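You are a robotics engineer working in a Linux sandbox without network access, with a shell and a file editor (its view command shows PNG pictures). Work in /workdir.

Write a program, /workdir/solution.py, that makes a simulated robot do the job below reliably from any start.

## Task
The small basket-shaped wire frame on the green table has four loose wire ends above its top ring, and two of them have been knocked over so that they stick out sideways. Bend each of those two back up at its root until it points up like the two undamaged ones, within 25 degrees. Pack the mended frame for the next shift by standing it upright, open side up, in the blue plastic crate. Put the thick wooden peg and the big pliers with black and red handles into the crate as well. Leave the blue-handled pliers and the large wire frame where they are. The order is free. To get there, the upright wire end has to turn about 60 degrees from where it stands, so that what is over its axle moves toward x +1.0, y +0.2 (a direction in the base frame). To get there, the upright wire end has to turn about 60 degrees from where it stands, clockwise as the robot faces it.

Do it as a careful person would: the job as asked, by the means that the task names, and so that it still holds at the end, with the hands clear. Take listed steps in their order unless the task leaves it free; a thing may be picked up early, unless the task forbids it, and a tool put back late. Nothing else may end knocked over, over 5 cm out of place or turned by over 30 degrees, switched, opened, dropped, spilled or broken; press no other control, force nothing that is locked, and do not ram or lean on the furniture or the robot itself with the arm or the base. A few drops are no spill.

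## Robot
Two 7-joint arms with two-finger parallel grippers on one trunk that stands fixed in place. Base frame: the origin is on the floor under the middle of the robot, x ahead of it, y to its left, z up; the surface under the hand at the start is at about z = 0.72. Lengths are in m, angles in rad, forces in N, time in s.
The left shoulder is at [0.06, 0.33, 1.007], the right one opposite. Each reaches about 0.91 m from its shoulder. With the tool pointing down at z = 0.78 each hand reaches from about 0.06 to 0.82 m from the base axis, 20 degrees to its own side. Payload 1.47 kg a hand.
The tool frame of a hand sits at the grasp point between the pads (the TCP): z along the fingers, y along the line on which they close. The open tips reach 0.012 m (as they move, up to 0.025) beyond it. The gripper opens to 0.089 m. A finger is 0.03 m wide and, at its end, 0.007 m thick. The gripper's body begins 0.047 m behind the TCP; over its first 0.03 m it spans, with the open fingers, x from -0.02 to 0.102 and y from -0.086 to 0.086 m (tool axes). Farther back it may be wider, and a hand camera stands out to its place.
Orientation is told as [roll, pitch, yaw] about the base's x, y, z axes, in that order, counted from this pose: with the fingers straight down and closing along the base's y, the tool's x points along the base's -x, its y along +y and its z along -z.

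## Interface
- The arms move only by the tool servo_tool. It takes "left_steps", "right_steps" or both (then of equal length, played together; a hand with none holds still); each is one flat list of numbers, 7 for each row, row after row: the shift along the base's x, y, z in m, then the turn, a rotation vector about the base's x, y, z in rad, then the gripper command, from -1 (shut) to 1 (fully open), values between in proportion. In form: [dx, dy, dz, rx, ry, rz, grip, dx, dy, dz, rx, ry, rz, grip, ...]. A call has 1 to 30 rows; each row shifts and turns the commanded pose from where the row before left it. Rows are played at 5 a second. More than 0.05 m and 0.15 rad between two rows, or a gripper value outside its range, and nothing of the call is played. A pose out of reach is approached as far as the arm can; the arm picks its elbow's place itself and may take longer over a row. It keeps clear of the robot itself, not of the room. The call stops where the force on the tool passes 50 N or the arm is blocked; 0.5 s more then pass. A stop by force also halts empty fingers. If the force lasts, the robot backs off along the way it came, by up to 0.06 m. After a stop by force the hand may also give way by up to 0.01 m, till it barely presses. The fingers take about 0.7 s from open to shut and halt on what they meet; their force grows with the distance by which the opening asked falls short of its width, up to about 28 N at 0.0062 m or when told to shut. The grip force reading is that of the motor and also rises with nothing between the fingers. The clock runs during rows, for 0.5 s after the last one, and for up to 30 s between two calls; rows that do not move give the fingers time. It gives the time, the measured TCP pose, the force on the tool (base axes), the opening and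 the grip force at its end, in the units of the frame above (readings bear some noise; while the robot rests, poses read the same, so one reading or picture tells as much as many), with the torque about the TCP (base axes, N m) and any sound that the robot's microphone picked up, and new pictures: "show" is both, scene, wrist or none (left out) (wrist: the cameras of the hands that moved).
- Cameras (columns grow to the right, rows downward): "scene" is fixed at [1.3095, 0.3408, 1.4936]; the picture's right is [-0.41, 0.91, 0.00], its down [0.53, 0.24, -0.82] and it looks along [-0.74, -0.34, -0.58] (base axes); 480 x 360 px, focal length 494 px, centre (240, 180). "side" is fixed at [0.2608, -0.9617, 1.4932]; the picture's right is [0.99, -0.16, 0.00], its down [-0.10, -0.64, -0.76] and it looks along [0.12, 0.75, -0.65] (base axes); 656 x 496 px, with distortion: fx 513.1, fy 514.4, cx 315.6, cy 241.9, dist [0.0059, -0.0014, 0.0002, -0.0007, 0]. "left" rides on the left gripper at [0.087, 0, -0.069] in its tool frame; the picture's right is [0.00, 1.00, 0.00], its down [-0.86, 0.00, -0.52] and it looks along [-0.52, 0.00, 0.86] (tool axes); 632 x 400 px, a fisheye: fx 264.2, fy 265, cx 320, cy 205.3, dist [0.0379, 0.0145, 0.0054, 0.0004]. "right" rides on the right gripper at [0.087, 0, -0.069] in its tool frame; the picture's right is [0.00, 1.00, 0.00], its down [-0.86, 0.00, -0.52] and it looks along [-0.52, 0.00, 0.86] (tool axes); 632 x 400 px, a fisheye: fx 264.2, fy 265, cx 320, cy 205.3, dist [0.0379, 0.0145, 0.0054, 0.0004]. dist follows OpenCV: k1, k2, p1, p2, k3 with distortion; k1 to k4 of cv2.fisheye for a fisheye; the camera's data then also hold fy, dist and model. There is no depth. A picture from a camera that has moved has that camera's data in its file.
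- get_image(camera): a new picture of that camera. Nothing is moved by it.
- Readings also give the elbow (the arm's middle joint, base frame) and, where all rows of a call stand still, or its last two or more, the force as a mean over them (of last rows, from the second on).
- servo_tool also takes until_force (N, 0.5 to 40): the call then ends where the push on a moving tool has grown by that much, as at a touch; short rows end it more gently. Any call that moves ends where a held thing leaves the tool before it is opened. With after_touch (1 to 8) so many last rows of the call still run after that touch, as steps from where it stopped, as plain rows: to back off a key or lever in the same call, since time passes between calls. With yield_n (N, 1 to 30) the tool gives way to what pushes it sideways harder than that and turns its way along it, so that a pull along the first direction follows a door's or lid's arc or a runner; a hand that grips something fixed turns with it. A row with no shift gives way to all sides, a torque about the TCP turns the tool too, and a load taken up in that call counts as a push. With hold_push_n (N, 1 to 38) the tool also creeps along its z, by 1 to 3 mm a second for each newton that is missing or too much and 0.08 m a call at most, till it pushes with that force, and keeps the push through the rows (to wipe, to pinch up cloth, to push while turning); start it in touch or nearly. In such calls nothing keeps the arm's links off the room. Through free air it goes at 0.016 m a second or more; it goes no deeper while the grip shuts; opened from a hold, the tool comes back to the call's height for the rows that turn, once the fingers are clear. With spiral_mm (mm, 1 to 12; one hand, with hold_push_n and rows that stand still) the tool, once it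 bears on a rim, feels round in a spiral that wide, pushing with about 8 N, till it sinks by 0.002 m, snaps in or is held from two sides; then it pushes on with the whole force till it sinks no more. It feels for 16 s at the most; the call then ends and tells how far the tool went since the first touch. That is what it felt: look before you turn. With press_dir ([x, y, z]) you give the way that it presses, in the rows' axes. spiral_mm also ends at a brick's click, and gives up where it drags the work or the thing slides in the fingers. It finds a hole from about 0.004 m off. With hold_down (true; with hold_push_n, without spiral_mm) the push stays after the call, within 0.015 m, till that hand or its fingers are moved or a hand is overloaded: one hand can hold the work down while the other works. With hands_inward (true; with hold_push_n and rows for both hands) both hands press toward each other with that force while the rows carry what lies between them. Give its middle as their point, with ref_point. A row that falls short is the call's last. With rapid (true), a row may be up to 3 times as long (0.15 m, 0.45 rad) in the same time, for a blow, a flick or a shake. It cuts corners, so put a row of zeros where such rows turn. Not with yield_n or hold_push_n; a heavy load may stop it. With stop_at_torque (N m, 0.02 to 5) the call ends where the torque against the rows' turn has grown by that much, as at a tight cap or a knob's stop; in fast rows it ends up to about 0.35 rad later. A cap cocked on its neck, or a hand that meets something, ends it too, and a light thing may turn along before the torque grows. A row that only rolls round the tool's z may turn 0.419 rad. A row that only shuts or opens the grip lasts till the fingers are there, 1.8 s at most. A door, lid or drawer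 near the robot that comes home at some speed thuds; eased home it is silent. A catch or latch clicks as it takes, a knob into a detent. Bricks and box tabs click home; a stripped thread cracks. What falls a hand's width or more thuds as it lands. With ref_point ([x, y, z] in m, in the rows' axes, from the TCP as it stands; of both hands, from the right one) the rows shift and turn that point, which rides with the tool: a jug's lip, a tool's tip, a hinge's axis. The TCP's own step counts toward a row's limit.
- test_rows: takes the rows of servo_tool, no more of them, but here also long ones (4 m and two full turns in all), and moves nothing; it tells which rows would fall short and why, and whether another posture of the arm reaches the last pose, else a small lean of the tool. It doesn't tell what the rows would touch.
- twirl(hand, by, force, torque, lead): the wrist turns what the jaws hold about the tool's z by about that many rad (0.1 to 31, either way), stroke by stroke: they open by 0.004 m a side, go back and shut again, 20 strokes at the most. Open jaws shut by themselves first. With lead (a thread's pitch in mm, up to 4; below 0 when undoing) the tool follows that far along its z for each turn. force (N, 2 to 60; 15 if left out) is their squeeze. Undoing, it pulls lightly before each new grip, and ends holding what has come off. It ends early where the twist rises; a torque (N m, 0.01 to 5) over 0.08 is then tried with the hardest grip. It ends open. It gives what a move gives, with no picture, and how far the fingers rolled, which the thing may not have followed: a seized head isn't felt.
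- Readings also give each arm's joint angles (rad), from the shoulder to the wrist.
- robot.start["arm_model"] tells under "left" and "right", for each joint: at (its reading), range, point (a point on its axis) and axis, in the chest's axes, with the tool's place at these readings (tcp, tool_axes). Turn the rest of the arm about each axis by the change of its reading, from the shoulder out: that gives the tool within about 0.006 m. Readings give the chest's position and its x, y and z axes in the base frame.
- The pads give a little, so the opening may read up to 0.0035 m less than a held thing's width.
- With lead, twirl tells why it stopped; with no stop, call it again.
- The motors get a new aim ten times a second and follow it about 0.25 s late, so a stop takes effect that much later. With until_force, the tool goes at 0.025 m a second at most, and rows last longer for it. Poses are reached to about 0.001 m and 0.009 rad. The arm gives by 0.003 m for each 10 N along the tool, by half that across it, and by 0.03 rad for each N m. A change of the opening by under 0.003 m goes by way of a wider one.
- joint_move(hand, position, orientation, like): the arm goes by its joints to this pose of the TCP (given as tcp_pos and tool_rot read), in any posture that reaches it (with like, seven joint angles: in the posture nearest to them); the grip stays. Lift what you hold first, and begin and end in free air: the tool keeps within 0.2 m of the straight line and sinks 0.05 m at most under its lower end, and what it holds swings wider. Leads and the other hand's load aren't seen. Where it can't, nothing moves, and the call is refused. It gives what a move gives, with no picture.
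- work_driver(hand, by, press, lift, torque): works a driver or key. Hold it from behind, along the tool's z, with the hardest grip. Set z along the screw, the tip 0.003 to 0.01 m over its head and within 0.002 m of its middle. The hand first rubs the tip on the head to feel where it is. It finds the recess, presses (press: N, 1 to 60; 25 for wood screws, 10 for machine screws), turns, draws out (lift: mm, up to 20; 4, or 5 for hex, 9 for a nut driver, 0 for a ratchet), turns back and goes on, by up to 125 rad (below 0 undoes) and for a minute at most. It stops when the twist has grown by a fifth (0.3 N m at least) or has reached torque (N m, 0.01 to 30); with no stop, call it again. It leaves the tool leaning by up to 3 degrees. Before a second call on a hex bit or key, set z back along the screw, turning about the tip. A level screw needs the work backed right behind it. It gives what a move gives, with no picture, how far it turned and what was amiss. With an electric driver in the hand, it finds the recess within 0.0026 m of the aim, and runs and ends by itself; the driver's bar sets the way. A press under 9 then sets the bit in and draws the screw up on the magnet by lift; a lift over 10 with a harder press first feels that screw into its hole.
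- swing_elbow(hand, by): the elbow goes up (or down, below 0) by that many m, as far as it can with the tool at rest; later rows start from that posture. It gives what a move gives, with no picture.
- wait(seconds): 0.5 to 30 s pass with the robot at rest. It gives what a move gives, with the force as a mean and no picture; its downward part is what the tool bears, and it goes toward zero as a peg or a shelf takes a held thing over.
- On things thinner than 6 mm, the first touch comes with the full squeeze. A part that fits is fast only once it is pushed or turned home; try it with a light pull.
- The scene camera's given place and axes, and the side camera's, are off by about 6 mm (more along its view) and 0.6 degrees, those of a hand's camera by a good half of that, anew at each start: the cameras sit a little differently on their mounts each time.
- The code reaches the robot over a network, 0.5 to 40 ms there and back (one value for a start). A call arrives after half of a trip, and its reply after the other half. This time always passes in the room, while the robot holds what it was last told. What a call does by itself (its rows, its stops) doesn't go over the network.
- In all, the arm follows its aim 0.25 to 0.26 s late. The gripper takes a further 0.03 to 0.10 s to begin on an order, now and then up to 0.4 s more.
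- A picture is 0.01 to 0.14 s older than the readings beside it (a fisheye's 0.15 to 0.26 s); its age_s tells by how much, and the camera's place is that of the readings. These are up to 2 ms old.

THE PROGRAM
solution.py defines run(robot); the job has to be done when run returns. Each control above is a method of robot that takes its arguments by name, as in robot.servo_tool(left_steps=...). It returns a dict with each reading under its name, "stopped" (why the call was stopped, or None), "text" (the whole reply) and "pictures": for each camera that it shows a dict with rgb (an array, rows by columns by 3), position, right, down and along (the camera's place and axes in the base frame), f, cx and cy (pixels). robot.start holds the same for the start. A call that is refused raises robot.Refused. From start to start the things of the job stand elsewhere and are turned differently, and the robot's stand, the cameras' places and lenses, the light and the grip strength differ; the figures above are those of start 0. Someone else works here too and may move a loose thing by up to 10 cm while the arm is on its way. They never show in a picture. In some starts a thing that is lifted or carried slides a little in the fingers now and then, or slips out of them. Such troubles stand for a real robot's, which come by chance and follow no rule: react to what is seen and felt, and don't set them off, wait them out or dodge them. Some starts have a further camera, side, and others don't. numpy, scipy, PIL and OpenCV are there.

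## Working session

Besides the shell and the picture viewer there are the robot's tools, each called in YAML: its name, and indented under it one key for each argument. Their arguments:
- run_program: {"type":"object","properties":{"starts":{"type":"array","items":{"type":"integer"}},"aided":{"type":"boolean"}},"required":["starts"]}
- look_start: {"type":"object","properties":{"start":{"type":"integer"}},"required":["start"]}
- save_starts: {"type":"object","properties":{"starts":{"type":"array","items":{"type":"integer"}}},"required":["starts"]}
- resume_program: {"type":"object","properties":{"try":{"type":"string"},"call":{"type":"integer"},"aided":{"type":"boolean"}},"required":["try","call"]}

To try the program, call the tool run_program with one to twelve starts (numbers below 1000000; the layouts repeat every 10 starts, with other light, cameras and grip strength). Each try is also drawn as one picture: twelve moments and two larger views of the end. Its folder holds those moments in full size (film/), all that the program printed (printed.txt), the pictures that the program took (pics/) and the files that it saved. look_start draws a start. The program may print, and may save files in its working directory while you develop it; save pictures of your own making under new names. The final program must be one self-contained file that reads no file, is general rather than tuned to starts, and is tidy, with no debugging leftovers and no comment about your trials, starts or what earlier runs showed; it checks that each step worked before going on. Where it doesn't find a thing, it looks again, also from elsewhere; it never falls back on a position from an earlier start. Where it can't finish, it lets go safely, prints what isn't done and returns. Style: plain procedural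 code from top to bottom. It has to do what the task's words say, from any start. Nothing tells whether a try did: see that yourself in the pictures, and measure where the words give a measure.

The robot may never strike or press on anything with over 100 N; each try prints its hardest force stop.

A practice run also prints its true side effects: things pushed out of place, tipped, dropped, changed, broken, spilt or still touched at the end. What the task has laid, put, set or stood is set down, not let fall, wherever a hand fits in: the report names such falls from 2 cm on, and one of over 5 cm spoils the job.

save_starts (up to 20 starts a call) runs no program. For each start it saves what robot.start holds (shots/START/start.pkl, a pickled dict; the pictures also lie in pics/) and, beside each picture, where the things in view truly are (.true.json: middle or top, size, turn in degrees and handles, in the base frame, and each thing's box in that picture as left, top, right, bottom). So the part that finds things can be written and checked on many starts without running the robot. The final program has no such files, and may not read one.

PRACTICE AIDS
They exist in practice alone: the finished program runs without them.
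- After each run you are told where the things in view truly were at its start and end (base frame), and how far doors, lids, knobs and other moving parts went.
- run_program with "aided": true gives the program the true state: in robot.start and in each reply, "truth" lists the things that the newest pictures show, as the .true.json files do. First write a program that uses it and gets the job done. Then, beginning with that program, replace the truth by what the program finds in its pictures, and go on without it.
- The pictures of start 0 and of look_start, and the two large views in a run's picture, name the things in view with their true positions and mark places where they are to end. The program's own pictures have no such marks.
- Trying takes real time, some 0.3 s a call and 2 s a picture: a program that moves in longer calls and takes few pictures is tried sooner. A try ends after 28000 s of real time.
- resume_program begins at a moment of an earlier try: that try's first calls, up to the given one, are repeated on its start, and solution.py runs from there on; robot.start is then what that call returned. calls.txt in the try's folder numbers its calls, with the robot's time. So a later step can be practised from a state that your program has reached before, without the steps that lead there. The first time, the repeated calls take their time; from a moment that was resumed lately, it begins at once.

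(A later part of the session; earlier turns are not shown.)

```bash
cd /workdir && cat p3_move.py
```

```text
# ---------------------------------------------------------------- room around the things

def pliers_rods(pliers):
    """Both handles and the head, as rods (one end, other end, radius)."""
    ends = [[-0.096, 0.024], [0.02, 0.017], [-0.096, -0.024], [0.02, -0.017], [0.02, 0], [0.095, 0]]
    ends = laid(opened(ends, pliers["spread"]), pliers["at"] + 0.009 * UP, pliers["yaw"])
    return [(a, b, 0.011) for a, b in ends.reshape(3, 2, 3)]


def end_rods(frame):
    azimuths = frame["yaw"] + circle(4)
    roots = frame["at"] + RING_R * heading(azimuths) + RING_H * UP
    return [(a, b, 0.002) for a, b in zip(roots, roots + END_LENGTH * end_direction(azimuths, frame["leans"]))]


def outline(name, thing):
    """Points all over the outside of a thing."""
    if name == "peg":
        rims = peg_points(thing["at"], None if thing["standing"] else thing["yaw"]).reshape(2, -1, 3)
        return np.linspace(*rims, 5).reshape(-1, 3)
    if name == "pliers":
        offsets = laid([[0.01, 0], [-0.01, 0], [0, 0.01], [0, -0.01]], -0.009 * UP, thing["yaw"])
        return np.vstack([np.linspace(a, b, 5) + offset for a, b, _ in pliers_rods(thing) for offset in offsets])
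    return np.vstack([thing["at"] + r * heading(circle(24)) + h * UP for r, h in RINGS]
                     + [np.linspace(a, b, 5) for a, b, _ in end_rods(thing)])


def crate_place(point):
    """A place along and across the crate, from its middle."""
    return ((point - SEEN["crate"]["at"]) @ turned(SEEN["crate"]["yaw"] * UP))[..., :2]


def in_crate(point):
    return "crate" in SEEN and bool(np.all(np.abs(crate_place(point)) < CRATE_HALF - CRATE_WALL / 2))


def gap(points, skip=()):
    """Distance of each point from the nearest thing seen, below zero inside it.

    skip names things to leave out, or parts of the small frame: its "basket", or a wire end by its number.
    """
    columns, rods = [], []
    for name, thing in SEEN.items():
        if name in skip:
            continue
        d = points - thing["at"]
        radius, height = np.hypot(d[..., 0], d[..., 1]), d[..., 2]
        if name == "crate":
            wall = np.abs(crate_place(points)) - CRATE_HALF + CRATE_WALL / 2
            wall = np.linalg.norm(np.maximum(wall, 0), axis=-1) - np.minimum(wall.max(-1), 0)
            columns.append((wall - CRATE_WALL / 2, height - CRATE_H))
        elif name == "big frame":
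            columns.append((radius - BIG_R, height - BIG_H))
        elif name == "frame":
            rods += [rod for i, rod in enumerate(end_rods(thing)) if i not in skip]
            if "basket" not in skip:
                columns.append((radius - RING_R - 0.002, height - RING_H - 0.002))
        elif name == "pliers":
            rods += pliers_rods(thing)
        elif thing["standing"]:
            columns.append((radius - PEG_R, height - PEG_H))
        else:
            rods.append((*laid([[-0.05, 0], [0.05, 0]], thing["at"] + PEG_R * UP, thing["yaw"]), PEG_R))
    least = np.ones(points.shape[:-1])
    for beside, above in columns:
        outside = np.hypot(np.maximum(beside, 0), np.maximum(above, 0))
        least = np.minimum(least, outside + np.minimum(np.maximum(beside, above), 0))
    for a, b, radius in rods:
        part = np.clip((points - a) @ (b - a) / ((b - a) @ (b - a)), 0, 1)
        least = np.minimum(least, np.linalg.norm(points - a - part[..., None] * (b - a), axis=-1) - radius)
    return least


def hand_points(opening, first=0):
    """Points on the outside of the hand's boxes, from the given box on, in the tool frame."""
    points = []
    for low, high in hand_boxes(opening)[first:]:
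        counts = np.minimum(np.ceil((high - low) / 0.015).astype(int) + 1, 7)
        grid = np.stack(np.meshgrid(*map(np.linspace, low, high, counts)), -1).reshape(-1, 3)
        points.append(grid[np.any((grid == low) | (grid == high), -1)])
    return np.vstack(points)


def load_points(hand):
    """Points of the thing that a hand holds, in its tool frame."""
    if hand not in HELD:
        return np.zeros((0, 3))
    name, thing, pose, _ = HELD[hand]
    points = outline(name, thing)
    if "droop" in thing:
        points = np.vstack([points, points - thing["droop"] * UP])
    return (points - pose[:3]) @ axes_of(pose)


def clearance(poses, points, skip=()):
    """For each pose, the least gap between the things seen and some points of the tool frame."""
    poses = np.atleast_2d(poses)
    return gap(poses[:, None, :3] + points @ np.swapaxes(axes_of(poses), 1, 2), skip).min(1)


def keeps_clear(poses, ends, points, wanted):
    """Whether poses keep so far from each thing; less will do near an end of the way that is closer to it."""
    for name in SEEN:
        others = set(SEEN) - {name}
        near = [clearance(end, points, others) - 0.004 + 0.2 * apart(poses.T, end) for end in ends]
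        if np.any(clearance(poses, points, others) < np.minimum(np.min(near, 0), wanted)):
            return False
    return True


# ---------------------------------------------------------------- poses
# A pose is [x, y, z, yaw, tilt about x, tilt about y]. The yaw is not wrapped: the wrist has end stops.

def make_pose(at, yaw, lean=0.0, toward=0.0):
    """The hand points down, but for its back, which leans toward an azimuth."""
    return np.array([*at, yaw, *(lean * heading(toward + np.pi / 2))[:2]])


def axes_of(pose):
    tilt = np.concatenate([pose[..., 4:], np.zeros_like(pose[..., :1])], -1)
    return turned(tilt) @ turned(pose[..., 3:4] * UP) @ DOWN_POSE


def shifted(pose, by):
    return pose + np.array([*by, 0, 0, 0])


def backed(pose, by):
    """The pose drawn back along its fingers."""
    return shifted(pose, -by * axes_of(pose)[:, 2])


def poses_of(places, axes):
    """The poses that have these places and tool axes, in turn."""
    tilts = np.cross(UP, -axes[:, :, 2])
    sines = np.linalg.norm(tilts, axis=1, keepdims=True)
    tilts *= np.arctan2(sines, -axes[:, 2:, 2]) / (sines + 1e-12)
    x, y, _ = -(turned(-tilts) @ axes)[:, :, 0].T
    return np.column_stack([places, np.unwrap(np.arctan2(y, x)), tilts[:, :2]])


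def pose_now(hand):
    axes = Rotation.from_euler("xyz", NOW[hand + "_tool_rot"]).as_matrix() @ DOWN_POSE
    pose = poses_of([NOW[hand + "_tcp_pos"]], axes[None])[0]
    arm = pose[:3] - 0.247 * axes[:, 2] - SHOULDER * (1, SIDE[hand], 1)
    rough = np.arctan2(arm[1], arm[0]) + SIDE[hand] * (NOW[hand + "_joint angles"][-1] + np.pi)
    pose[3] = rough + wrap(pose[3] - rough)
    return pose


def for_hand(hand, poses):
    """The poses with their yaw between this wrist's end stops, and the least reach that they leave to spare.

    Reach also runs out where the hand comes in line with the forearm, as the wrist may flip over there.
    """
    poses, side = np.array(poses), SIDE[hand]
    along = axes_of(poses)[..., 2]
    arm = poses[:, :3] - 0.247 * along - SHOULDER * (1, side, 1)
    out = arm - np.sum(arm * along, 1, keepdims=True) * along
    wrist = arm - 0.076 * out / np.linalg.norm(out, axis=1, keepdims=True)
    stretch, azimuth = np.linalg.norm(wrist, axis=1), np.arctan2(arm[:, 1], arm[:, 0])
    sag = np.arccos(np.clip((stretch ** 2 + FOREARM ** 2 - UPPER_ARM ** 2) / (2 * stretch * FOREARM), -1, 1))
    pitch = np.arcsin(wrist[:, 2] / stretch) - sag - 0.222
    bent = np.sum(along * heading(azimuth), 1) * np.sin(pitch) - along[:, 2] * np.cos(pitch)
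    twist = side * (poses[:, 3] - azimuth)
    whole_turns = twist[-1] - twist[-1] % (2 * np.pi)
    poses[:, 3] -= side * whole_turns
    twist_left = np.pi - 0.12 - np.abs(twist - whole_turns - np.pi)
    limits = UPPER_ARM + FOREARM - stretch, stretch - 0.15, arm[:, 0] - 0.14, 0.12 * twist_left, 0.1 * bent + 0.008
    return poses, np.min(limits)


def poses_along(start, goals, step=0.045, turn=0.125):
    """Poses from the start through the goals in straight lines, at most so far apart."""
    poses = [start]
    for goal in goals:
        change = goal - poses[-1]
        count = int(np.ceil(max(np.linalg.norm(change[:3]) / step, np.linalg.norm(change[3:]) / turn)))
        poses += list(np.linspace(poses[-1], goal, count + 1)[1:])
    return np.array(poses)


def rows_along(hand, poses):
    """The rows that take a hand from each of the poses to the next."""
    axes = axes_of(poses)
    turns = Rotation.from_matrix(axes[1:] @ np.swapaxes(axes[:-1], 1, 2)).as_rotvec()
    grip = np.full(len(turns), 2 * ASKED[hand] / OPEN - 1)
    return np.column_stack([np.diff(poses[:, :3], axis=0), turns, grip]).tolist()


def snags_among(poses):
    return sum(np.linalg.norm(pose[:3] - old[:3]) < 0.015 and np.abs(axes_of(pose) - axes_of(old)).max() < 0.3
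               for old in SNAGS for pose in poses)


def ranked(hand, options, points, skip=(), wanted=0.025):
    """The options (poses, cost, label) that a hand can reach, best first, with their room up to that wanted."""
    plans, yaw = [], pose_now(hand)[3]
    for poses, cost, label in options:
        poses, spare = for_hand(hand, poses)
        if spare > 0.004:
            room = min(clearance(poses, points, skip).min(), wanted) - 0.012 * snags_among(poses)
            merit = room + 0.3 * min(spare, 0.035) - cost - 0.0004 * abs(poses[0, 3] - yaw)
            plans.append({"hand": hand, "poses": poses, "room": room, "spare": spare, "merit": merit, "label": label})
    return sorted(plans, key=lambda plan: -plan["merit"])


def first_reachable(robot, plans, needed=True):
    """The first of the plans that the robot's own check passes."""
    for plan in plans[:15]:
        hand = plan["hand"]
        rows = rows_along(hand, poses_along(pose_now(hand), plan["poses"], 0.3, 0.8))
        if not any("fall short" in key for key in robot.test_rows(**{hand + "_steps": sum(rows, [])})):
            return plan
    if needed:
        raise Failed("no way for a hand to get there")
    return None


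# ---------------------------------------------------------------- moving

def play(robot, hand, rows, **options):
    """Play rows, and tell why they were stopped, if they were."""
    NOW.update(robot.servo_tool(**{hand + "_steps": sum(rows, [])}, **options))
    if "passed its limit" in str(NOW["stopped"]):
        JOLTS.append(NOW[hand + "_tcp_pos"])
    if hand in HELD and ("left the tool" in str(NOW["stopped"]) or NOW[hand + "_grip_width"] < 0.3 * HELD[hand][3]):
        name, thing, *_ = HELD.pop(hand)
        x, y, _ = NOW[hand + "_tcp_pos"]
        SEEN[name] = dict(thing, at=np.array([x, y, TABLE]))
        raise Failed(f"the {name} slipped out of the fingers")
    return NOW["stopped"]


def glide(robot, hand, goals, step=0.045, turn=0.125, **options):
    """Move through poses in straight lines, gently when loaded; tell why the move was stopped, if it was."""
    if hand in HELD:
        step, turn = min(step, 0.018), min(turn, 0.08)
    poses = poses_along(pose_now(hand), goals, step, turn)
    for i in range(0, len(poses) - 1, 28):
        part = poses[i:i + 29]
        if hand in HELD:
            part = np.pad(part, ((2, 2), (0, 0)), "edge")
            part = (part[:-2] + part[1:-1] + part[2:]) / 3
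        stopped = play(robot, hand, rows_along(hand, part), **options)
        if stopped:
            return stopped
    return None


def move(robot, hand, goal, step=0.045, exact=True, **options):
    """Move in a straight line, and make sure of getting there."""
    for _ in range(3):
        if glide(robot, hand, [goal], step, **options):
            raise Failed(f"the {hand} hand was stopped on its way")
        miss = np.abs(pose_now(hand) - goal)
        if not exact or (miss[:3].max() < 0.004 and miss[3:].max() < 0.04):
            return
    raise Failed(f"the {hand} hand fell short")


def way_to(hand, goal):
    """The corners of the lowest way to a pose that clears everything: straight, or up, across and down."""
    start = pose_now(hand)
    points = np.vstack([hand_points(ASKED[hand]), load_points(hand)])

    def free(a, b):
        return keeps_clear(poses_along(a, [b], 0.02), (start, goal), points, 0.035)

    if free(start, goal):
        return [goal]
    for z in np.arange(max(start[2], goal[2]), 1.2, 0.02):
        corners = [shifted(pose, (z - pose[2]) * UP) for pose in (start, goal)]
        if free(*corners):
            break
    return [*corners, goal]


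def follow(robot, hand, way, exact=True):
    for corner in way[:-1]:
        if np.abs(corner - pose_now(hand)).max() > 0.005:
            move(robot, hand, corner, exact=False)
    move(robot, hand, way[-1], exact=exact)


def travel(robot, hand, goal, exact=True):
    follow(robot, hand, way_to(hand, goal), exact)


def set_fingers(robot, hand, *openings):
    """Take the fingers through some openings; give the one that they come to."""
    ASKED[hand] = openings[-1]
    play(robot, hand, [[0.0] * 6 + [2 * opening / OPEN - 1] for opening in openings])
    return NOW[hand + "_grip_width"]


def park(robot, hand):
    side = SIDE[hand]
    goal = make_pose((0.3, side * 0.56, 1.12), side * 1.4)
    if apart(pose_now(hand), goal) > 0.03:
        travel(robot, hand, goal, exact=False)


def unwind(robot, hand):
    """Bring an empty arm back to a plain posture if its shoulder has wound up, its elbow sunk or its wrist flipped."""
    joints, pose = NOW[hand + "_joint angles"], pose_now(hand)
    plain = max(abs(joints[0]), abs(joints[2]), abs(joints[4])) < 1.9 and NOW[hand + "_elbow"][2] > 1.12
    if plain or hand in HELD:
        return
    shoulder = SHOULDER * (1, SIDE[hand], 1)
    azimuth = np.arctan2(pose[1] - shoulder[1], pose[0] - shoulder[0])
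    at = shoulder + min(apart(pose, shoulder), 0.5) * heading(azimuth) + 0.15 * UP
    twist = np.clip(SIDE[hand] * (pose[3] - azimuth), 0.5, 5.7)
    yaw = azimuth + SIDE[hand] * twist
    high = make_pose(at, yaw)
    if joints[5] < 0:   # a flipped wrist bends too little to point down from up there
        high = np.array([*at, *pose[3:]]) + make_pose((0, 0, 0), 0, -0.7, azimuth)
    travel(robot, hand, high, exact=False)
    if NOW[hand + "_tcp_pos"][2] < at[2] - 0.06:   # a move by the joints swings wide
        raise Failed(f"the {hand} arm does not get up")
    like = [-SIDE[hand] * azimuth, 0.0, 0.0, 1.7, 0.0, 1.6, twist - np.pi]
    NOW.update(robot.joint_move(hand=hand, position=at.tolist(), orientation=[0.0, 0.0, float(wrap(yaw))],
                                like=[float(angle) for angle in like]))
    if NOW["stopped"]:
        raise Failed(f"the {hand} arm was stopped on its way")
```

```bash
cd /workdir && sed -n 1,330p p4_job.py
```

```text
# ---------------------------------------------------------------- looking

FINDERS = {"frame": find_rings, "peg": find_peg, "pliers": find_pliers}
ENOUGH = {"crate": 0.9, "big frame": 0.35, "frame": 0.6, "peg": 0.7, "pliers": 0.62}
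MIDDLE, EXTENT, CELL = np.array([0.55, 0.0, TABLE]), np.array([0.4, 0.8]), 0.005
# Where a hand looks out from: x, y to its own side, z, yaw to its own side.
LOOKOUTS = ((0.5, 0.0, 1.12, 0.0), (0.42, 0.42, 1.15, 0.5), (0.45, 0.2, 1.15, 1.57), (0.32, 0.5, 1.15, 2.2),
            (0.64, 0.15, 1.1, 0.3), (0.3, 0.05, 1.1, 0.0))


def hands():
    """The hand on the crate's side, and the other one."""
    return ("right", "left") if "crate" in SEEN and SEEN["crate"]["at"][1] < 0 else ("left", "right")


def use(robot, hand):
    """Get the other arm out of the way, and this one ready."""
    other = "left" if hand == "right" else "right"
    unwind(robot, other)
    park(robot, other)
    unwind(robot, hand)


def look(robot, hand):
    """Take a picture with a hand's camera; one with a clear view of the table votes on where the cloth is bare."""
    NOW.update(robot.wait(seconds=0.5))   # a picture is older than the readings
    pose = pose_now(hand)
    pic = robot.get_image(camera=hand)["pictures"][hand]
    pic = prepare(pic, pose[:3], axes_of(pose), NOW[hand + "_grip_width"])
    if hand in HELD and HELD[hand][0] == "frame":   # its wires would cut up the crate's outline
        pic["blue"] = cv2.morphologyEx(pic["blue"], cv2.MORPH_CLOSE, np.ones((21, 21), np.uint8))
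    elif hand in HELD:
        load = project(pic, pose[:3] + load_points(hand) @ axes_of(pose).T)
        cv2.fillConvexPoly(pic["valid"], cv2.convexHull(load.astype(np.int32)), 0)
    elif pose[2] > 0.96 and not in_crate(pose[:3]):
        pixels = project(pic, CLOTH["grid"])
        bare, shown = (ndimage.minimum_filter(sample(layer, pixels), 5) > 0.5
                       for layer in (pic["green"] * (ndimage.maximum_filter(pic["ridge"], 3) < 0.06), pic["valid"]))
        CLOTH["votes"] += (bare - 0.3 * shown) / np.sum((CLOTH["grid"] - pic["position"]) ** 2, -1)
    return pic


def look_out(robot, hand, lookout):
    x, y, z, yaw = lookout
    use(robot, hand)
    travel(robot, hand, make_pose((x, SIDE[hand] * y, z), SIDE[hand] * yaw), exact=False)
    return look(robot, hand)


def look_down(robot, hand, at, z, yaws, short=0.0, tried=()):
    """Look from over a place (or short of it), as far as the arm reaches and with a yaw not yet tried if it can.

    Gives the picture and the yaw.
    """
    inward = (SHOULDER * (1, SIDE[hand], 1) - at) * (1, 1, 0)
    inward /= np.linalg.norm(inward)
    options = []
    for yaw, pull, rise in itertools.product(yaws, np.arange(0, 0.3, 0.03), (0, 0.04, 0.1)):
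        place = (at[0], at[1], z + rise) + pull * inward - short * heading(yaw)
        cost = 0.1 * (pull + rise) + 0.1 * sum(np.cos(yaw - old) > 0.6 for old in tried)
        options.append(([make_pose(place, yaw)], cost, None))
    pose = first_reachable(robot, ranked(hand, options, hand_points(OPEN), wanted=0.04))["poses"][0]
    travel(robot, hand, pose, exact=False)
    return look(robot, hand), pose[3]


def floor_at(point):
    return TABLE + CRATE_FLOOR * in_crate(point)


def find(name, pic, centre, half):
    """The peg, the pliers or the small frame near a place in a picture, or None."""
    thing = FINDERS[name](pic, centre, half, floor_at(centre))
    if thing["score"] > 0.3 and floor_at(thing["at"]) != thing["at"][2]:
        thing = FINDERS[name](pic, thing["at"], 0.04, floor_at(thing["at"]))
    if thing["score"] < ENOUGH[name]:
        return None
    if name == "frame":
        thing["yaw"], thing["leans"], thing["sure"] = find_ends([(pic, thing["foot"])])
    return thing


def survey(robot):
    """Find roughly where everything is."""
    for hand, lookout in [("left", LOOKOUTS[0]), ("right", LOOKOUTS[1])] + [(h, l) for l in LOOKOUTS for h in SIDE]:
        pic = look_out(robot, hand, lookout)
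        found = {name: find(name, pic, MIDDLE, EXTENT) for name in FINDERS if name not in SEEN}
        if "crate" not in SEEN:
            found["crate"] = find_crate(pic)
        elif "big frame" not in SEEN and hand == hands()[1]:
            found["big frame"] = find_big_frame(pic)
        SEEN.update({name: thing for name, thing in found.items() if thing and thing["score"] >= ENOUGH[name]})
        if len(SEEN) == len(ENOUGH):
            break
    if "crate" not in SEEN:
        raise Lost("no picture shows the crate")
    locate_crate(robot)
    for name in ("frame", "peg"):
        if name in SEEN:
            locate(robot, name)
    return True


def search(robot, name, doubted=None):
    """Look for a lost thing from all lookouts; a place that is doubted counts only if there is no other."""
    found = None
    for hand, lookout in itertools.product(hands(), LOOKOUTS):
        found = find(name, look_out(robot, hand, lookout), MIDDLE, EXTENT) or found
        if found and (doubted is None or apart(found["at"], doubted) > 0.06):
            break
    if not found:
        raise Lost(f"no picture shows the {name}")
    return found


def locate_crate(robot):
    """Measure the crate from two opposite sides, so that the camera's errors cancel."""
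    hand, fits, tried = hands()[0], [], []
    use(robot, hand)
    for turns in ([1.57, -1.57], [1.57, -1.57], [0.5, -0.5, 2.6, -2.6], [0.5, -0.5, 2.6, -2.6]):
        pic, yaw = look_down(robot, hand, SEEN["crate"]["at"], 1.1, SEEN["crate"]["yaw"] + np.array(turns), 0.0, tried)
        tried.append(yaw)
        crate = find_crate(pic)
        if crate["score"] >= ENOUGH["crate"]:
            fits = [fit for fit in fits if apart(fit["at"], crate["at"]) < 0.035] + [crate]
            SEEN["crate"] = {key: np.mean([fit[key] for fit in fits], 0) for key in crate}
        if len(fits) == 2:
            break
    if not fits:
        raise Lost("the crate could not be measured")


def locate(robot, name):
    """Measure a thing from close by; of the frame also how its wire ends stand, from two to four sides."""
    guess, tried, views, misses = SEEN.get(name) or search(robot, name), [], [], 0
    for _ in range(10):
        packer, helper = hands()
        near = in_crate(guess["at"]) or apart(guess["at"], SHOULDER * (1, SIDE[packer], 1)) < 0.76
        hand = packer if near else helper
        use(robot, hand)
        yaws = guess["yaw"] + np.pi / 4 + circle(4) if name == "frame" else circle(12)
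        pic, yaw = look_down(robot, hand, guess["at"], 0.98, yaws, 0.05 * (name == "frame" or misses > 0), tried)
        tried.append(yaw)
        thing = find(name, pic, guess["at"], 0.2)
        if thing is None:
            misses += 1
            if misses == 6:
                break
            if misses == 3:
                guess, tried, views = search(robot, name, guess["at"]), [], []
            continue
        moved = apart(thing["at"], guess["at"])
        guess = SEEN[name] = thing
        CLOTH["votes"][gap(CLOTH["grid"], set(SEEN) - {name}) < 0.035] = 1000   # nothing else lies there
        if moved > (0.02 if views else 0.05):
            tried, views = [], []
        elif name != "frame":
            return
        else:
            views.append((pic, thing["foot"]))
            thing["at"][:2] = np.mean([foot[:2] for _, foot in views], 0)
            thing["yaw"], thing["leans"], thing["sure"] = find_ends(views)
            if len(views) == 4 or (len(views) > 1 and thing["sure"] > 0.1):
                return
    raise Lost(f"the {name} could not be measured")


def confirm(robot, hand, name):
    """Make sure that a thing still is where it was measured; give the small shift that this picture suggests."""
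    thing = SEEN[name]
    again = FINDERS[name](look(robot, hand), thing["at"], 0.04, thing["at"][2])
    if (again["score"] < ENOUGH[name] - 0.3 or apart(again["at"], thing["at"]) > 0.02
            or abs(np.sin(again.get("yaw", thing["yaw"]) - thing["yaw"])) > 0.15):
        raise Failed(f"the picture no longer shows the {name} in place")
    shift = (again["at"] - thing["at"]) * (0.5 if name == "frame" else 1.0)
    if name == "pliers":   # lengthwise, a close view is less sure
        shift -= 0.6 * (shift @ heading(thing["yaw"])) * heading(thing["yaw"])
    thing["at"] = thing["at"] + shift
    return shift


# ---------------------------------------------------------------- picking up

def grasp_options(grip, thing):
    """Poses that grip a thing, with their costs."""
    at, yaw = thing["at"], thing["yaw"]
    if grip == "ring":
        return [(make_pose(at + (RING_R - 0.002) * heading(azimuth) + (RING_H - 0.013) * UP,
                           azimuth + side * np.pi / 2, np.radians(8), azimuth), 0)
                for azimuth in yaw + np.pi / 4 + circle(4) for side in (-1, 1)]
    if grip in ("both handles", "neck"):   # where the pliers balance, fingertips on the table; or to shut them first
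        along, height = (-0.019, 0.02) if grip == "both handles" else (0.02, 0.023)
        return [(make_pose(laid([along, 0], at + height * UP, yaw), yaw + flip), 0.001 * flip)
                for flip in (0, np.pi) if (thing["spread"] > 0.15) == (grip == "neck")]
    if grip == "one handle":
        return [(make_pose(laid(opened([-0.018, side * 0.022], thing["spread"]), at + 0.0245 * UP, yaw),
                           yaw - side * (0.12 + thing["spread"] / 2) + flip), 0.001 * flip)
                for side in (-1, 1) for flip in (0, np.pi)]
    if thing["standing"]:
        leans, aside = ((0, -0.2), 0.0) if grip == "straight" else ((0.26, -0.26, 0.52, -0.52), 0.013)
        return [(make_pose(at + 0.092 * UP + aside * lean * heading(turn), turn, lean, turn), 0.025 * abs(lean))
                for turn in circle(24) for lean in leans]
    return [(make_pose(laid([along, 0], at + 0.028 * UP, end), end + flip, 10 * along, end), 0.2 * along)
            for along in ([0.0] if grip == "straight" else [0.015, 0.03]) for end in (yaw, yaw + np.pi) for flip in (0, np.pi)]


def plan_grasp(robot, name):
    """The best way to grip a thing, with the hand on the crate's side if that has room for it.

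    Its poses are above the thing, just over it and on it; its label is the grip.
    """
    grips = {"frame": ["ring"], "peg": ["straight", "aslant"], "pliers": ["both handles", "neck", "one handle"]}[name]
    skip = ("basket",) if name == "frame" else (name,)
    for least, hand, grip in itertools.product((0.008, 0.002, -0.005), hands(), grips):
        options = []
        for pose, cost in grasp_options(grip, SEEN[name]):
            back = -axes_of(pose)[:, 2] if name == "peg" else UP
            options.append(([shifted(pose, by * back) for by in (0.09, 0.03, 0.0)], cost, grip))
        plans = [plan for plan in ranked(hand, options, hand_points(GRIPS[grip][0]), skip) if plan["room"] > least]
        if plans:
            use(robot, hand)
            plan = first_reachable(robot, plans, needed=False)
            if plan:
                above = plan["poses"][0]
                asides = [([shifted(above, 0.03 * heading(a))], 0.005, None) for a in circle(12)] + [([above], 0, None)]
                plan["poses"][0] = ranked(hand, asides, hand_points(OPEN), skip, wanted=0.02)[0]["poses"][0]
                return plan
    raise Failed(f"neither hand gets at the {name}")


def pick(robot, name):
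    """Pick a thing up; pliers that gape are only pressed shut."""
    plan = plan_grasp(robot, name)
    hand, (above, over, on), (opening, least, most) = plan["hand"], plan["poses"], GRIPS[plan["label"]]
    travel(robot, hand, above)
    shift = confirm(robot, hand, name)
    over, on = shifted(over, shift), shifted(on, shift)
    set_fingers(robot, hand, opening)
    if glide(robot, hand, [over], until_force=6) or glide(robot, hand, [on], 0.003, until_force=5):
        if pose_now(hand)[2] > on[2] + 0.005:
            SNAGS.append(on)
            raise Failed(f"the hand met something on its way to the {name}")
    if name == "frame":
        confirm(robot, hand, name)
    if name == "pliers" and pliers_shown(look(robot, hand), SEEN[name]) < 0.65:
        raise Failed("the picture does not show the pliers between the fingers")
    set_fingers(robot, hand, *np.arange(opening - 0.008, least, -0.008))
    width = set_fingers(robot, hand, 0.0)
    if plan["label"] == "neck":
        get_clear(robot)
        return
    if not least < width < most:
        raise Failed(f"the fingers missed the {name}")
    HELD[hand] = name, SEEN.pop(name), pose_now(hand), width
    move(robot, hand, on + (over - on) * LIFT / (over - on)[2], 0.008, exact=False)


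# ---------------------------------------------------------------- putting down

def carried_to(hand, at, turn):
    """The hand's pose that sets what it holds at a place, turned about the vertical."""
    _, thing, pose, _ = HELD[hand]
    spin = turned(turn * UP)
    return np.array([*(at + spin @ (pose[:3] - thing["at"])), pose[3] + turn, *(spin[:2, :2] @ pose[4:])])


def crate_spots(hand):
    """Places in the crate, turns and costs: peg in a near corner, frame at the far end, pliers across between them."""
    name, thing, pose, _ = HELD[hand]
    crate = SEEN["crate"]
    if name == "pliers":
        best = (-0.06 - 0.07 * thing["spread"], 0)
        places = plane(best, (0.036, 0.018), 0.006, 0)
        turns = crate["yaw"] - thing["yaw"] + np.array([np.pi / 2, -np.pi / 2])
    elif name == "frame":
        places, best, turns = plane((0.03, 0), (0.06, 0.03), 0.01, 0), (0.075, 0), crate["yaw"] - pose[3] + circle(8)
    elif thing["standing"]:
        places, best, turns = plane((-0.07, 0), (0.07, 0.09), 0.01, 0), (-0.13, 0.04), crate["yaw"] - pose[3] + circle(4)
    else:
        places, best = plane((-0.05, 0), (0.06, 0.06), 0.01, 0), (-0.11, 0)
        turns = crate["yaw"] - thing["yaw"] + circle(4)
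    weights = (0.7, 0.1) if name == "peg" else (0.3, 0.02)
    return [(laid((u, v), crate["at"] + CRATE_FLOOR * UP, crate["yaw"]), turn, np.abs((u - best[0], abs(v) - best[1])) @ weights)
            for u, v, _ in places.reshape(-1, 3) for turn in turns]


def bare_room():
    """For each point of the table's grid, how far the cloth is bare around it."""
    parts, _ = ndimage.label(CLOTH["votes"] <= 0)
    bare = (parts == 0) | (np.bincount(parts.ravel()) < 80)[parts]
    return ndimage.distance_transform_edt(np.pad(bare, 1))[1:-1, 1:-1] * CELL


def on_cloth(values, points):
    """The values of the table's grid under some points."""
    return ndimage.map_coordinates(values, np.moveaxis((points - CLOTH["grid"][0, 0])[..., :2] / CELL, -1, 0), order=0)


def table_spots(name, thing):
    """Free places on the table that both hands reach, with turns and costs, best first."""
    room = bare_room()
    places = CLOTH["grid"][::4, ::4][room[::4, ::4] > 0.03]
    beyond = np.linalg.norm((np.abs(places) - SHOULDER * (1, -1, 1))[:, :2], axis=1) - (0.76 if name == "frame" else 0.7)
    places, beyond, spots = places[beyond < 0], beyond[beyond < 0], []
    for turn in wrap(circle(18)) if name != "peg" or not thing["standing"] else [0.0]:
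        points = places[:, None] + (outline(name, thing) - thing["at"])[::2] @ turned(turn * UP).T
        free = on_cloth(room, points[:, points[0, :, 2] < TABLE + 0.06]).min(1)
        clear = np.min([gap(points + rise * UP, (name,)).min(1) for rise in (0, 0.1, 0.125)], 0)
        costs = (0.5 * np.maximum(0.1 - free, 0) + 0.5 * np.maximum(0.08 - clear, 0) + 0.2 * np.maximum(beyond + 0.04, 0)
                 + 0.02 * np.linalg.norm(places - thing["at"], axis=1) + 0.005 * abs(turn) * (name == "pliers"))
        fits = np.minimum(free, clear) > (0.012 if name == "frame" else 0.022)
        spots += [(at, turn, cost) for at, cost in zip(places[fits], costs[fits])]
    return sorted(spots, key=lambda spot: spot[2])


def carry(robot, hand, goal):
    """Take what a hand holds to a pose, low and over bare cloth for as much of the way as can be."""
    start, load = pose_now(hand), load_points(hand)
    room = np.minimum(bare_room(), gap(CLOTH["grid"] + 0.02 * UP))

    def risk(way):
        poses = poses_along(start, way)
        height = poses[:, 2] - min(start[2], goal[2])
        free = on_cloth(room, poses[:, None, :3] + load[::3] @ np.swapaxes(axes_of(poses), 1, 2)).min(1)
        sweeps = (height < 0.04) & (free < 0.008) & (HELD[hand][0] != "pliers")   # should it slide down
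        return np.sum(0.05 + height + 3 * np.maximum(0.06 + 0.2 * height - free, 0) + sweeps)

    points = np.vstack([hand_points(HELD[hand][3]), load])
```

```bash
cd /workdir && sed -n 330,625p p4_job.py
```

```text
    points = np.vstack([hand_points(HELD[hand][3]), load])
    stops = plane((start + goal) / 2, np.abs(goal - start)[:2] / 2 + 0.1, 0.02, 0).reshape(-1, 3)
    plain = way_to(hand, goal)
    ways = [[np.array([*at[:2], start[2], *first[3:]]), np.array([*at[:2], goal[2], *second[3:]]), goal]
            for at in [start, *stops[on_cloth(room, stops) > 0.012]]
            for first, second in ((start, start), (start, goal), (goal, goal))]
    risks = np.array([risk(way) for way in ways]) / risk(plain)
    for wanted, share in ((0.02, 1.0), (0.008, 0.6)):   # a tight way has to be much the lesser risk
        for i in np.argsort(risks)[:np.sum(risks < share)]:
            poses = poses_along(start, ways[i])
            if for_hand(hand, poses)[1] > 0 and all(keeps_clear(some, (start, goal), points, wanted)
                                                    for some in (poses[::4], poses)):
                return follow(robot, hand, ways[i])
    return follow(robot, hand, plain)


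def confirm_crate(robot, hand):
    """Make sure, from above it, that the crate still stands where it was measured."""
    crate, pose = SEEN["crate"], pose_now(hand)
    if find_crate(look(robot, hand), crate)["score"] < 0.9:
        with contextlib.suppress(Lost):
            locate_crate(robot)
        if apart(crate["at"], SEEN["crate"]["at"]) > 0.018 or abs(crate["yaw"] - SEEN["crate"]["yaw"]) > 0.08:
            raise Failed("the crate is no longer where it was")
        travel(robot, hand, pose)


def release_opening(hand):
    name, _, _, width = HELD[hand]
    return min(width + (0.03 if name == "frame" else 0.018), OPEN)


def plan_put(robot, hand, spots, room=0.0):
    """The best of some spots with so much room for what a hand holds, or None; the poses are above it and on it."""
    name, thing, *_ = HELD[hand]
    options = []
    for at, turn, cost in spots:
        pose = carried_to(hand, at, turn)
        height = CRATE_H + (0.035 if name == "frame" else 0.06) if in_crate(at) else LIFT
        options.append(([shifted(pose, (height + thing.get("droop", 0)) * UP), pose], cost, (at, turn)))
    points = np.vstack([hand_points(release_opening(hand)), load_points(hand)])
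    plans = [plan for plan in ranked(hand, options, points) if plan["room"] > room]
    if not plans and name == "peg" and not thing["standing"]:   # it may lie on the pliers
        plans = [plan for plan in ranked(hand, options, points, ("pliers",)) if plan["room"] > room]
    return first_reachable(robot, plans, needed=False)


def put(robot, hand, spots=(), room=0.0):
    """Set what a hand holds down at the best of some spots, or else on the table, and draw the hand back."""
    name, thing, *_ = HELD[hand]
    release = release_opening(hand)
    plan = plan_put(robot, hand, spots, room) or plan_put(robot, hand, table_spots(name, thing)[:400])
    if not plan:
        raise Failed(f"there is no place for the {name}")
    (above, down), (at, turn) = plan["poses"], plan["label"]
    carry(robot, hand, above)
    if in_crate(at):
        confirm_crate(robot, hand)
        low = shifted(down, (LIFT + thing.get("droop", 0)) * UP)
        if glide(robot, hand, [low], until_force=5) and pose_now(hand)[2] > low[2] + 0.02:
            thing["droop"] = pose_now(hand)[2] - down[2]   # it may hang that much lower than it did
            raise Failed(f"the {name} met something on its way into the crate")
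    if not glide(robot, hand, [shifted(down, -0.02 * UP)], 0.002, until_force=3):
        raise Failed(f"the {name} did not come to rest")
    del HELD[hand]
    SEEN[name] = dict(thing, at=at, yaw=thing["yaw"] + turn)
    set_fingers(robot, hand, release)
    move(robot, hand, shifted(pose_now(hand), 0.04 * UP), 0.015, exact=False)
    move(robot, hand, shifted(down, max(above[2] - down[2], 0.11) * UP), exact=False)
    set_fingers(robot, hand, OPEN)


def put_aside(robot):
    """Set what is held down on the table."""
    for hand in list(HELD):
        put(robot, hand)


def get_clear(robot):
    """After a mishap: lift both hands clear, and open those that hold nothing."""
    for hand in SIDE:
        if hand not in HELD and ASKED[hand] < 0.035:
            set_fingers(robot, hand, min(NOW[hand + "_grip_width"] + 0.025, OPEN))
        pose = pose_now(hand)
        if pose[2] < 0.95:
            back = backed(pose, 0.075)
            glide(robot, hand, [back, shifted(back, max(0.95 - back[2], 0) * UP)], 0.02)
        if hand not in HELD and ASKED[hand] < OPEN:
            set_fingers(robot, hand, OPEN)


# ---------------------------------------------------------------- bending

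def pinch_poses(frame, index, leans, skew, across, flip):
    """Poses that hold a wire end at each of some leans, with one of the PINCHES."""
    azimuth = frame["yaw"] + index * np.pi / 2
    root, axle = frame["at"] + RING_R * heading(azimuth) + (RING_H + 0.002) * UP, heading(azimuth + np.pi / 2)
    wire, inward = end_direction(azimuth, [leans, leans - np.pi / 2])
    y = flip * (np.cos(skew) * axle + np.sin(skew) * inward)
    z = -np.cos(across) * wire - np.sin(across) * (np.cos(skew) * inward - np.sin(skew) * axle)
    return poses_of(root + 0.041 * wire, np.stack([np.cross(y, z), y, z], -1))


def stroke_plans(hand, index):
    """Ways to pinch a wire end and swing it up about its root; the poses are before, during and after the stroke."""
    frame, options = SEEN["frame"], []
    swing = frame["leans"][index] - UPRIGHT + GIVE
    leans = frame["leans"][index] - np.linspace(0, swing, int(swing / 0.135) + 2)
    for (skew, across), flip in itertools.product(np.radians(PINCHES), (-1, 1)):
        poses = pinch_poses(frame, index, leans, skew, across, flip)
        steepest = np.hypot(*poses[:, 4:].T).max()
        if steepest < 1.2:
            cost = 0.01 * (steepest + np.cos(skew)) + 0.003 * (hand != hands()[0])
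            options.append(([backed(poses[0], 0.075), *poses, backed(poses[-1], 0.075)], cost, (skew, across)))
    return ranked(hand, options, hand_points(0.036, first=2), (index,), wanted=0.02)


def easy_to_bend(indices, room, spare):
    """Whether each of these wire ends can be bent up in one stroke, with so much room and reach to spare."""
    return all(any(plan["room"] > room and plan["spare"] > spare for hand in hands() for plan in stroke_plans(hand, i))
               for i in indices)


def bending_spots(indices):
    """The best spots on the table where the frame's bent ends are easy to get at."""
    frame, spots = SEEN["frame"], []
    free = table_spots("frame", frame)[:1500]
    for room, spare in ((0.018, 0.018), (0.012, 0.008)):
        for at, turn, cost in free:
            SEEN["frame"] = dict(frame, at=at, yaw=frame["yaw"] + turn)
            if len(spots) < 12 and easy_to_bend(indices, room, spare):
                spots.append((at, turn, cost))
        if spots:
            break
    SEEN["frame"] = frame
    return spots


def bend(robot, index):
    """One stroke on a wire end."""
    plans = max(([plan for plan in stroke_plans(hand, index) if plan["room"] > 0.003] for hand in hands()),
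                key=lambda plans: plans[0]["merit"] if plans else -1)
    if not plans:
        raise Failed("there is no room to bend a wire end")
    hand = plans[0]["hand"]
    use(robot, hand)
    before, *arc, _ = first_reachable(robot, plans)["poses"]
    SNAGS.append(arc[0])   # should the end stay down, it is taken another way
    travel(robot, hand, before)
    start, *arc = shifted(np.array(arc), confirm(robot, hand, "frame"))
    set_fingers(robot, hand, 0.036)
    move(robot, hand, start, until_force=6)
    confirm(robot, hand, "frame")
    set_fingers(robot, hand, 0.0)
    stopped = glide(robot, hand, arc, turn=0.149)
    set_fingers(robot, hand, 0.036)
    move(robot, hand, backed(pose_now(hand), 0.075), 0.025, exact=False)
    set_fingers(robot, hand, OPEN)
    if stopped:
        raise Failed("a stroke on a wire end was stopped")


def bent_ends(limit):
    """Numbers of the wire ends that lean out by more than so many degrees, the worst first."""
    off = SEEN["frame"]["leans"] - UPRIGHT
    return [int(i) for i in np.argsort(-off) if off[i] > np.radians(limit)]


# ---------------------------------------------------------------- the job

def attempts(robot, step, count):
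    """Repeat a step until it reports that all is well; mishaps are cleared up in between."""
    troubles = []
    for _ in range(count):
        if len(JOLTS) > 2:
            break
        try:
            if step():
                return True
        except (Failed, robot.Refused) as trouble:
            print("Trouble:", trouble)
            troubles.append(str(trouble))
            with contextlib.suppress(Failed, robot.Refused):
                get_clear(robot)
            if isinstance(trouble, Lost) or troubles.count(str(trouble)) > 3:
                break
    return False


def peg_crowds_relay():
    """Whether the peg takes up the place on the table at which the pliers have to change hands."""
    if not {"peg", "pliers"} <= set(SEEN) or apart(SEEN["pliers"]["at"], SHOULDER * (1, SIDE[hands()[0]], 1)) < 0.72:
        return False
    cramped = table_spots("pliers", SEEN["pliers"])
    peg = SEEN.pop("peg")
    roomy = table_spots("pliers", SEEN["pliers"])
    SEEN["peg"] = peg
    return not cramped or cramped[0][2] > roomy[0][2] + 0.012


def packed(name):
    """Whether a thing is in the crate, and leaves the frame its place there."""
    if not in_crate(SEEN[name]["at"]):
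        return False
    return ("frame" in SEEN and in_crate(SEEN["frame"]["at"])) or crate_place(outline(name, SEEN[name]))[:, 0].max() < 0.01


def pack(robot, name):
    """Bring a thing into the crate; by way of the table if only the far hand reaches it, or for a better grip."""
    rooms = itertools.chain([0.007, 0.007, 0.003], itertools.repeat(0.0))

    def step():
        if not HELD:
            locate(robot, name)
            if packed(name):
                return True
            pick(robot, name)
        packer = hands()[0]
        if packer in HELD and HELD[packer][0] == name:
            put(robot, packer, crate_spots(packer), next(rooms))
        else:
            put_aside(robot)
    return attempts(robot, step, 16)


def mend(robot):
    """Bend the wire ends up; the frame is first moved to a freer place where the hands lack room."""
    done = []

    def step():
        put_aside(robot)
        locate(robot, "frame")
        bent = bent_ends(10 if done.count("stroke") < 5 else 18)
        if not bent:
            return True
        spots = done.count("move") < 3 and not easy_to_bend(bent, 0.01, 0.004) and bending_spots(bent)
        if spots:
            pick(robot, "frame")
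            done.append("move")
            put(robot, *HELD, spots)
        else:
            bend(robot, bent[0])
            done.append("stroke")
    return attempts(robot, step, 14)


def still_to_do(robot):
    """Look into the crate, and list what is not as it should be."""
    undone = []
    for name in ("pliers", "peg", "frame"):
        if not attempts(robot, lambda: locate(robot, name) or True, 2) or not in_crate(SEEN[name]["at"]):
            undone.append(name)
    if "frame" not in SEEN or np.abs(SEEN["frame"]["leans"] - UPRIGHT).max() > np.radians(20):
        undone.append("wire ends")
    return undone


def let_go(robot):
    """Leave both hands empty and clear of everything."""
    with contextlib.suppress(Failed, robot.Refused):
        for hand in list(HELD):
            glide(robot, hand, [shifted(pose_now(hand), (TABLE - pose_now(hand)[2]) * UP)], 0.005, until_force=3)
            HELD.pop(hand)
            set_fingers(robot, hand, min(NOW[hand + "_grip_width"] + 0.02, OPEN))
            get_clear(robot)
        for hand in SIDE:
            park(robot, hand)


def run(robot):
    for store in (NOW, ASKED, SEEN, HELD, CLOTH, SNAGS, JOLTS):
        store.clear()
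    NOW.update(robot.start)
    ASKED.update(left=OPEN, right=OPEN)
    CLOTH["grid"] = plane(MIDDLE, EXTENT, CELL, TABLE)
    CLOTH["votes"] = np.zeros(CLOTH["grid"].shape[:2])
    undone = ["pliers", "peg", "wire ends", "frame"]
    attempts(robot, lambda: survey(robot), 2)
    for _ in range(2 if "crate" in SEEN else 0):
        if "pliers" in undone:
            if peg_crowds_relay():
                pack(robot, "peg")
            pack(robot, "pliers")
        if "wire ends" in undone:
            mend(robot)
        if "wire ends" in undone or "frame" in undone:
            pack(robot, "frame")
        if "peg" in undone:
            pack(robot, "peg")
        attempts(robot, lambda: put_aside(robot) or True, 3)
        undone = still_to_do(robot)
        if not undone:
            break
    let_go(robot)
    for name in undone:
        print("Not done:", "the wire ends do not all stand up" if name == "wire ends" else f"packing the {name}")
```

```bash
cd /workdir && cat p5_dev.py; cat lg.sh
```

```text
# ---- development only
import pickle, time
LOG = []
CAP = 1100
TRUE = {}
NAMES = {"frame": "small started wire frame", "peg": "thick wooden mandrel", "pliers": "combination pliers", "crate": "plastic crate", "big frame": "large wire frame"}
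def log(*a):
    LOG.append(f"[{NOW.get('time', 0):.0f}] " + " ".join(str(np.round(x, 3)) if isinstance(x, (float, np.ndarray)) else str(x) for x in a))
class Spy:
    def __init__(self, robot): self.r = robot; self.n = 0; self.pics = []; self.joints = []
    def __getattr__(self, k):
        f = getattr(self.r, k)
        if k in ("start", "Refused"): return f
        def call(**kw):
            if NOW.get("time", 0) - self.r.start["time"] > CAP: raise SystemExit("time cap")
            r = f(**kw); self.n += 1
            for t in r.get("truth", []): TRUE[t["name"]] = dict(t, n=self.n)
            if r.get("stopped") and k != "servo_tool": log("  call", self.n, k, r["stopped"])
            elif r.get("stopped"): log("  call", self.n, r["stopped"][:85], r.get([y for y in kw if "steps" in y][0][:-6] + "_tcp_pos"), {x: r.get(x) for x in r if "force" in x and x[0] == [y for y in kw if "steps" in y][0][0]})
            if k == "servo_tool" and any("sound" in x for x in r): log("  sound", [r[x] for x in r if "sound" in x])
            if k == "test_rows" and any("short" in x for x in r): log("  test", r["text"][:200].replace("\n", " "))
            if "left_elbow" in r: self.joints.append((self.n, k, {x: r[x] for x in r if any(y in x for y in ("elbow", "joint angles", "tcp_pos", "tool_rot", "width", "ft_force", "moment"))}))
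            if k == "joint_move": log("  joint_move", r[kw["hand"] + "_joint angles"], "from", NOW[kw["hand"] + "_joint angles"], NOW[kw["hand"] + "_elbow"])
            if k == "get_image":
                h = kw["camera"]; p = dict(r["pictures"][h]); p["truth"] = r.get("truth"); p["n"] = self.n; p["hand"] = h
                p["rgb"] = cv2.imencode(".png", p["rgb"])[1]
                if h in SIDE:
                    q = pose_now(h); p["pose"] = (q[:3], axes_of(q), NOW[h + "_grip_width"])
                p["seen"] = pickle.loads(pickle.dumps(SEEN)); p["held"] = pickle.loads(pickle.dumps(HELD)); self.pics.append(p)
            return r
        return call
def show(name):
    t = SEEN.get(name)
    if not t: return f"{name}: none"
    s = f"{name} {np.round(t['at'], 3)} yaw {np.degrees(t.get('yaw', 0)):.0f} sc {t['score']:.2f}"
    if name == "frame": s += f" leans {np.round(np.degrees(t['leans'])).astype(int)} sure {t['sure']:.2f}"
    if name == "pliers": s += f" spread {np.degrees(t['spread']):.0f}"
    if name == "peg": s += " standing" if t["standing"] else " lying"
    T = TRUE.get(NAMES[name])
    if T: s += f" | true {T['centre']} yaw {T.get('yaw')} tilt {T.get('tilt')}"
    return s
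def traced(fname, after):
    f = globals()[fname]
    def g(*a, **k):
        t = time.process_time()
        try: r = f(*a, **k)
        except Failed as e:
            log(fname, "FAILED", e); raise
        try: log(f"#{SPY[0].n}", fname, after(r, *a, **k), f"({time.process_time() - t:.1f}s)")
        except Exception as e: log(fname, "log error", repr(e))
        return r
    globals()[fname] = g
SPY = []
def hs(h): return f"{h} w {NOW[h+'_grip_width']} gf {NOW[h+'_grip_force']} F {NOW[h+'_ft_force']} M {NOW[h+'_moment']}"
traced("survey", lambda r, robot: "; ".join(show(n) for n in NAMES))
traced("locate", lambda r, robot, name, *a: show(name))
traced("locate_crate", lambda r, robot: show("crate"))
traced("first_reachable", lambda r, robot, plans, **k: r and f"{r['hand']} {np.round(r['poses'][-1], 2)} {np.round(np.degrees(r['label'])) if len(r['poses']) > 3 else ''} room {r['room']:.3f} spare {r['spare']:.3f} merit {r['merit']:.3f} of {len(plans)}")
traced("plan_grasp", lambda r, robot, name: f"{r['hand']} {r['label']} {np.round(r['poses'][-1], 2)} room {r['room']:.3f}")
traced("bending_spots", lambda r, i: f"{len(r)} {r[:1]}")
traced("pick", lambda r, robot, name: name + " " + (hs(*HELD) if HELD else "nothing held"))
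traced("put", lambda r, robot, hand, *a: hs(hand))
traced("confirm", lambda r, robot, h, name: f"{name} {np.round(r[:2], 3)} sc {LAST[0]:.2f}")
LAST = [0]
def keep(f):
    def g(*a):
        r = f(*a); LAST[0] = r["score"]; return r
    return g
for k_ in FINDERS: FINDERS[k_] = keep(FINDERS[k_])
traced("pliers_shown", lambda r, *a: f"{r:.2f}")
traced("carry", lambda r, robot, h, g: hs(h))
traced("bend", lambda r, robot, i: str(i))
traced("fit_rings", lambda r, pic, feet: f"{np.round(r['foot'], 3)} {r['score']:.2f}")
traced("find_crate", lambda r, pic, *a: f"{np.round(r.get('at', 0), 3)} {r['score']:.2f} {'check' if a else ''}")
traced("set_fingers", lambda r, robot, h, *o: f"{o[-1]:.3f} " + hs(h))
_run = run
def run(robot):
    spy = Spy(robot); SPY[:] = [spy]; LOG.clear()
    try: _run(spy)
    except SystemExit as e: log(e); print(e)
    finally:
        open("log.txt", "w").write("\n".join(LOG) + "\n")
        pickle.dump(spy.pics, open("pics.pkl", "wb")); pickle.dump(spy.joints, open("joints.pkl", "wb"))
#!/bin/bash
# lg.sh RUN [extra exclude regex]
grep -v -E "fit_rings|first_reachable|set_fingers|survey frame|joint_move|find_crate .* [0-9.]+  \(${2:+|$2}" /workdir/runs/$1/log.txt | sed -e 's/ ([0-9.]*s)$//' -e 's/stopped in row//' -e 's/the force on the tool//' -e 's/changed by as much as was asked;*/touch/' -e "s/'[a-z]*_ft_force'/F/" -e "s/, '[a-z]*_grip_force'/ g/" -e 's/ 0.72 \]/]/' -e 's/  */ /g' -e 's/np.float64//g' -e 's/ tilt 0$//' | cut -c1-${W:-170}
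```

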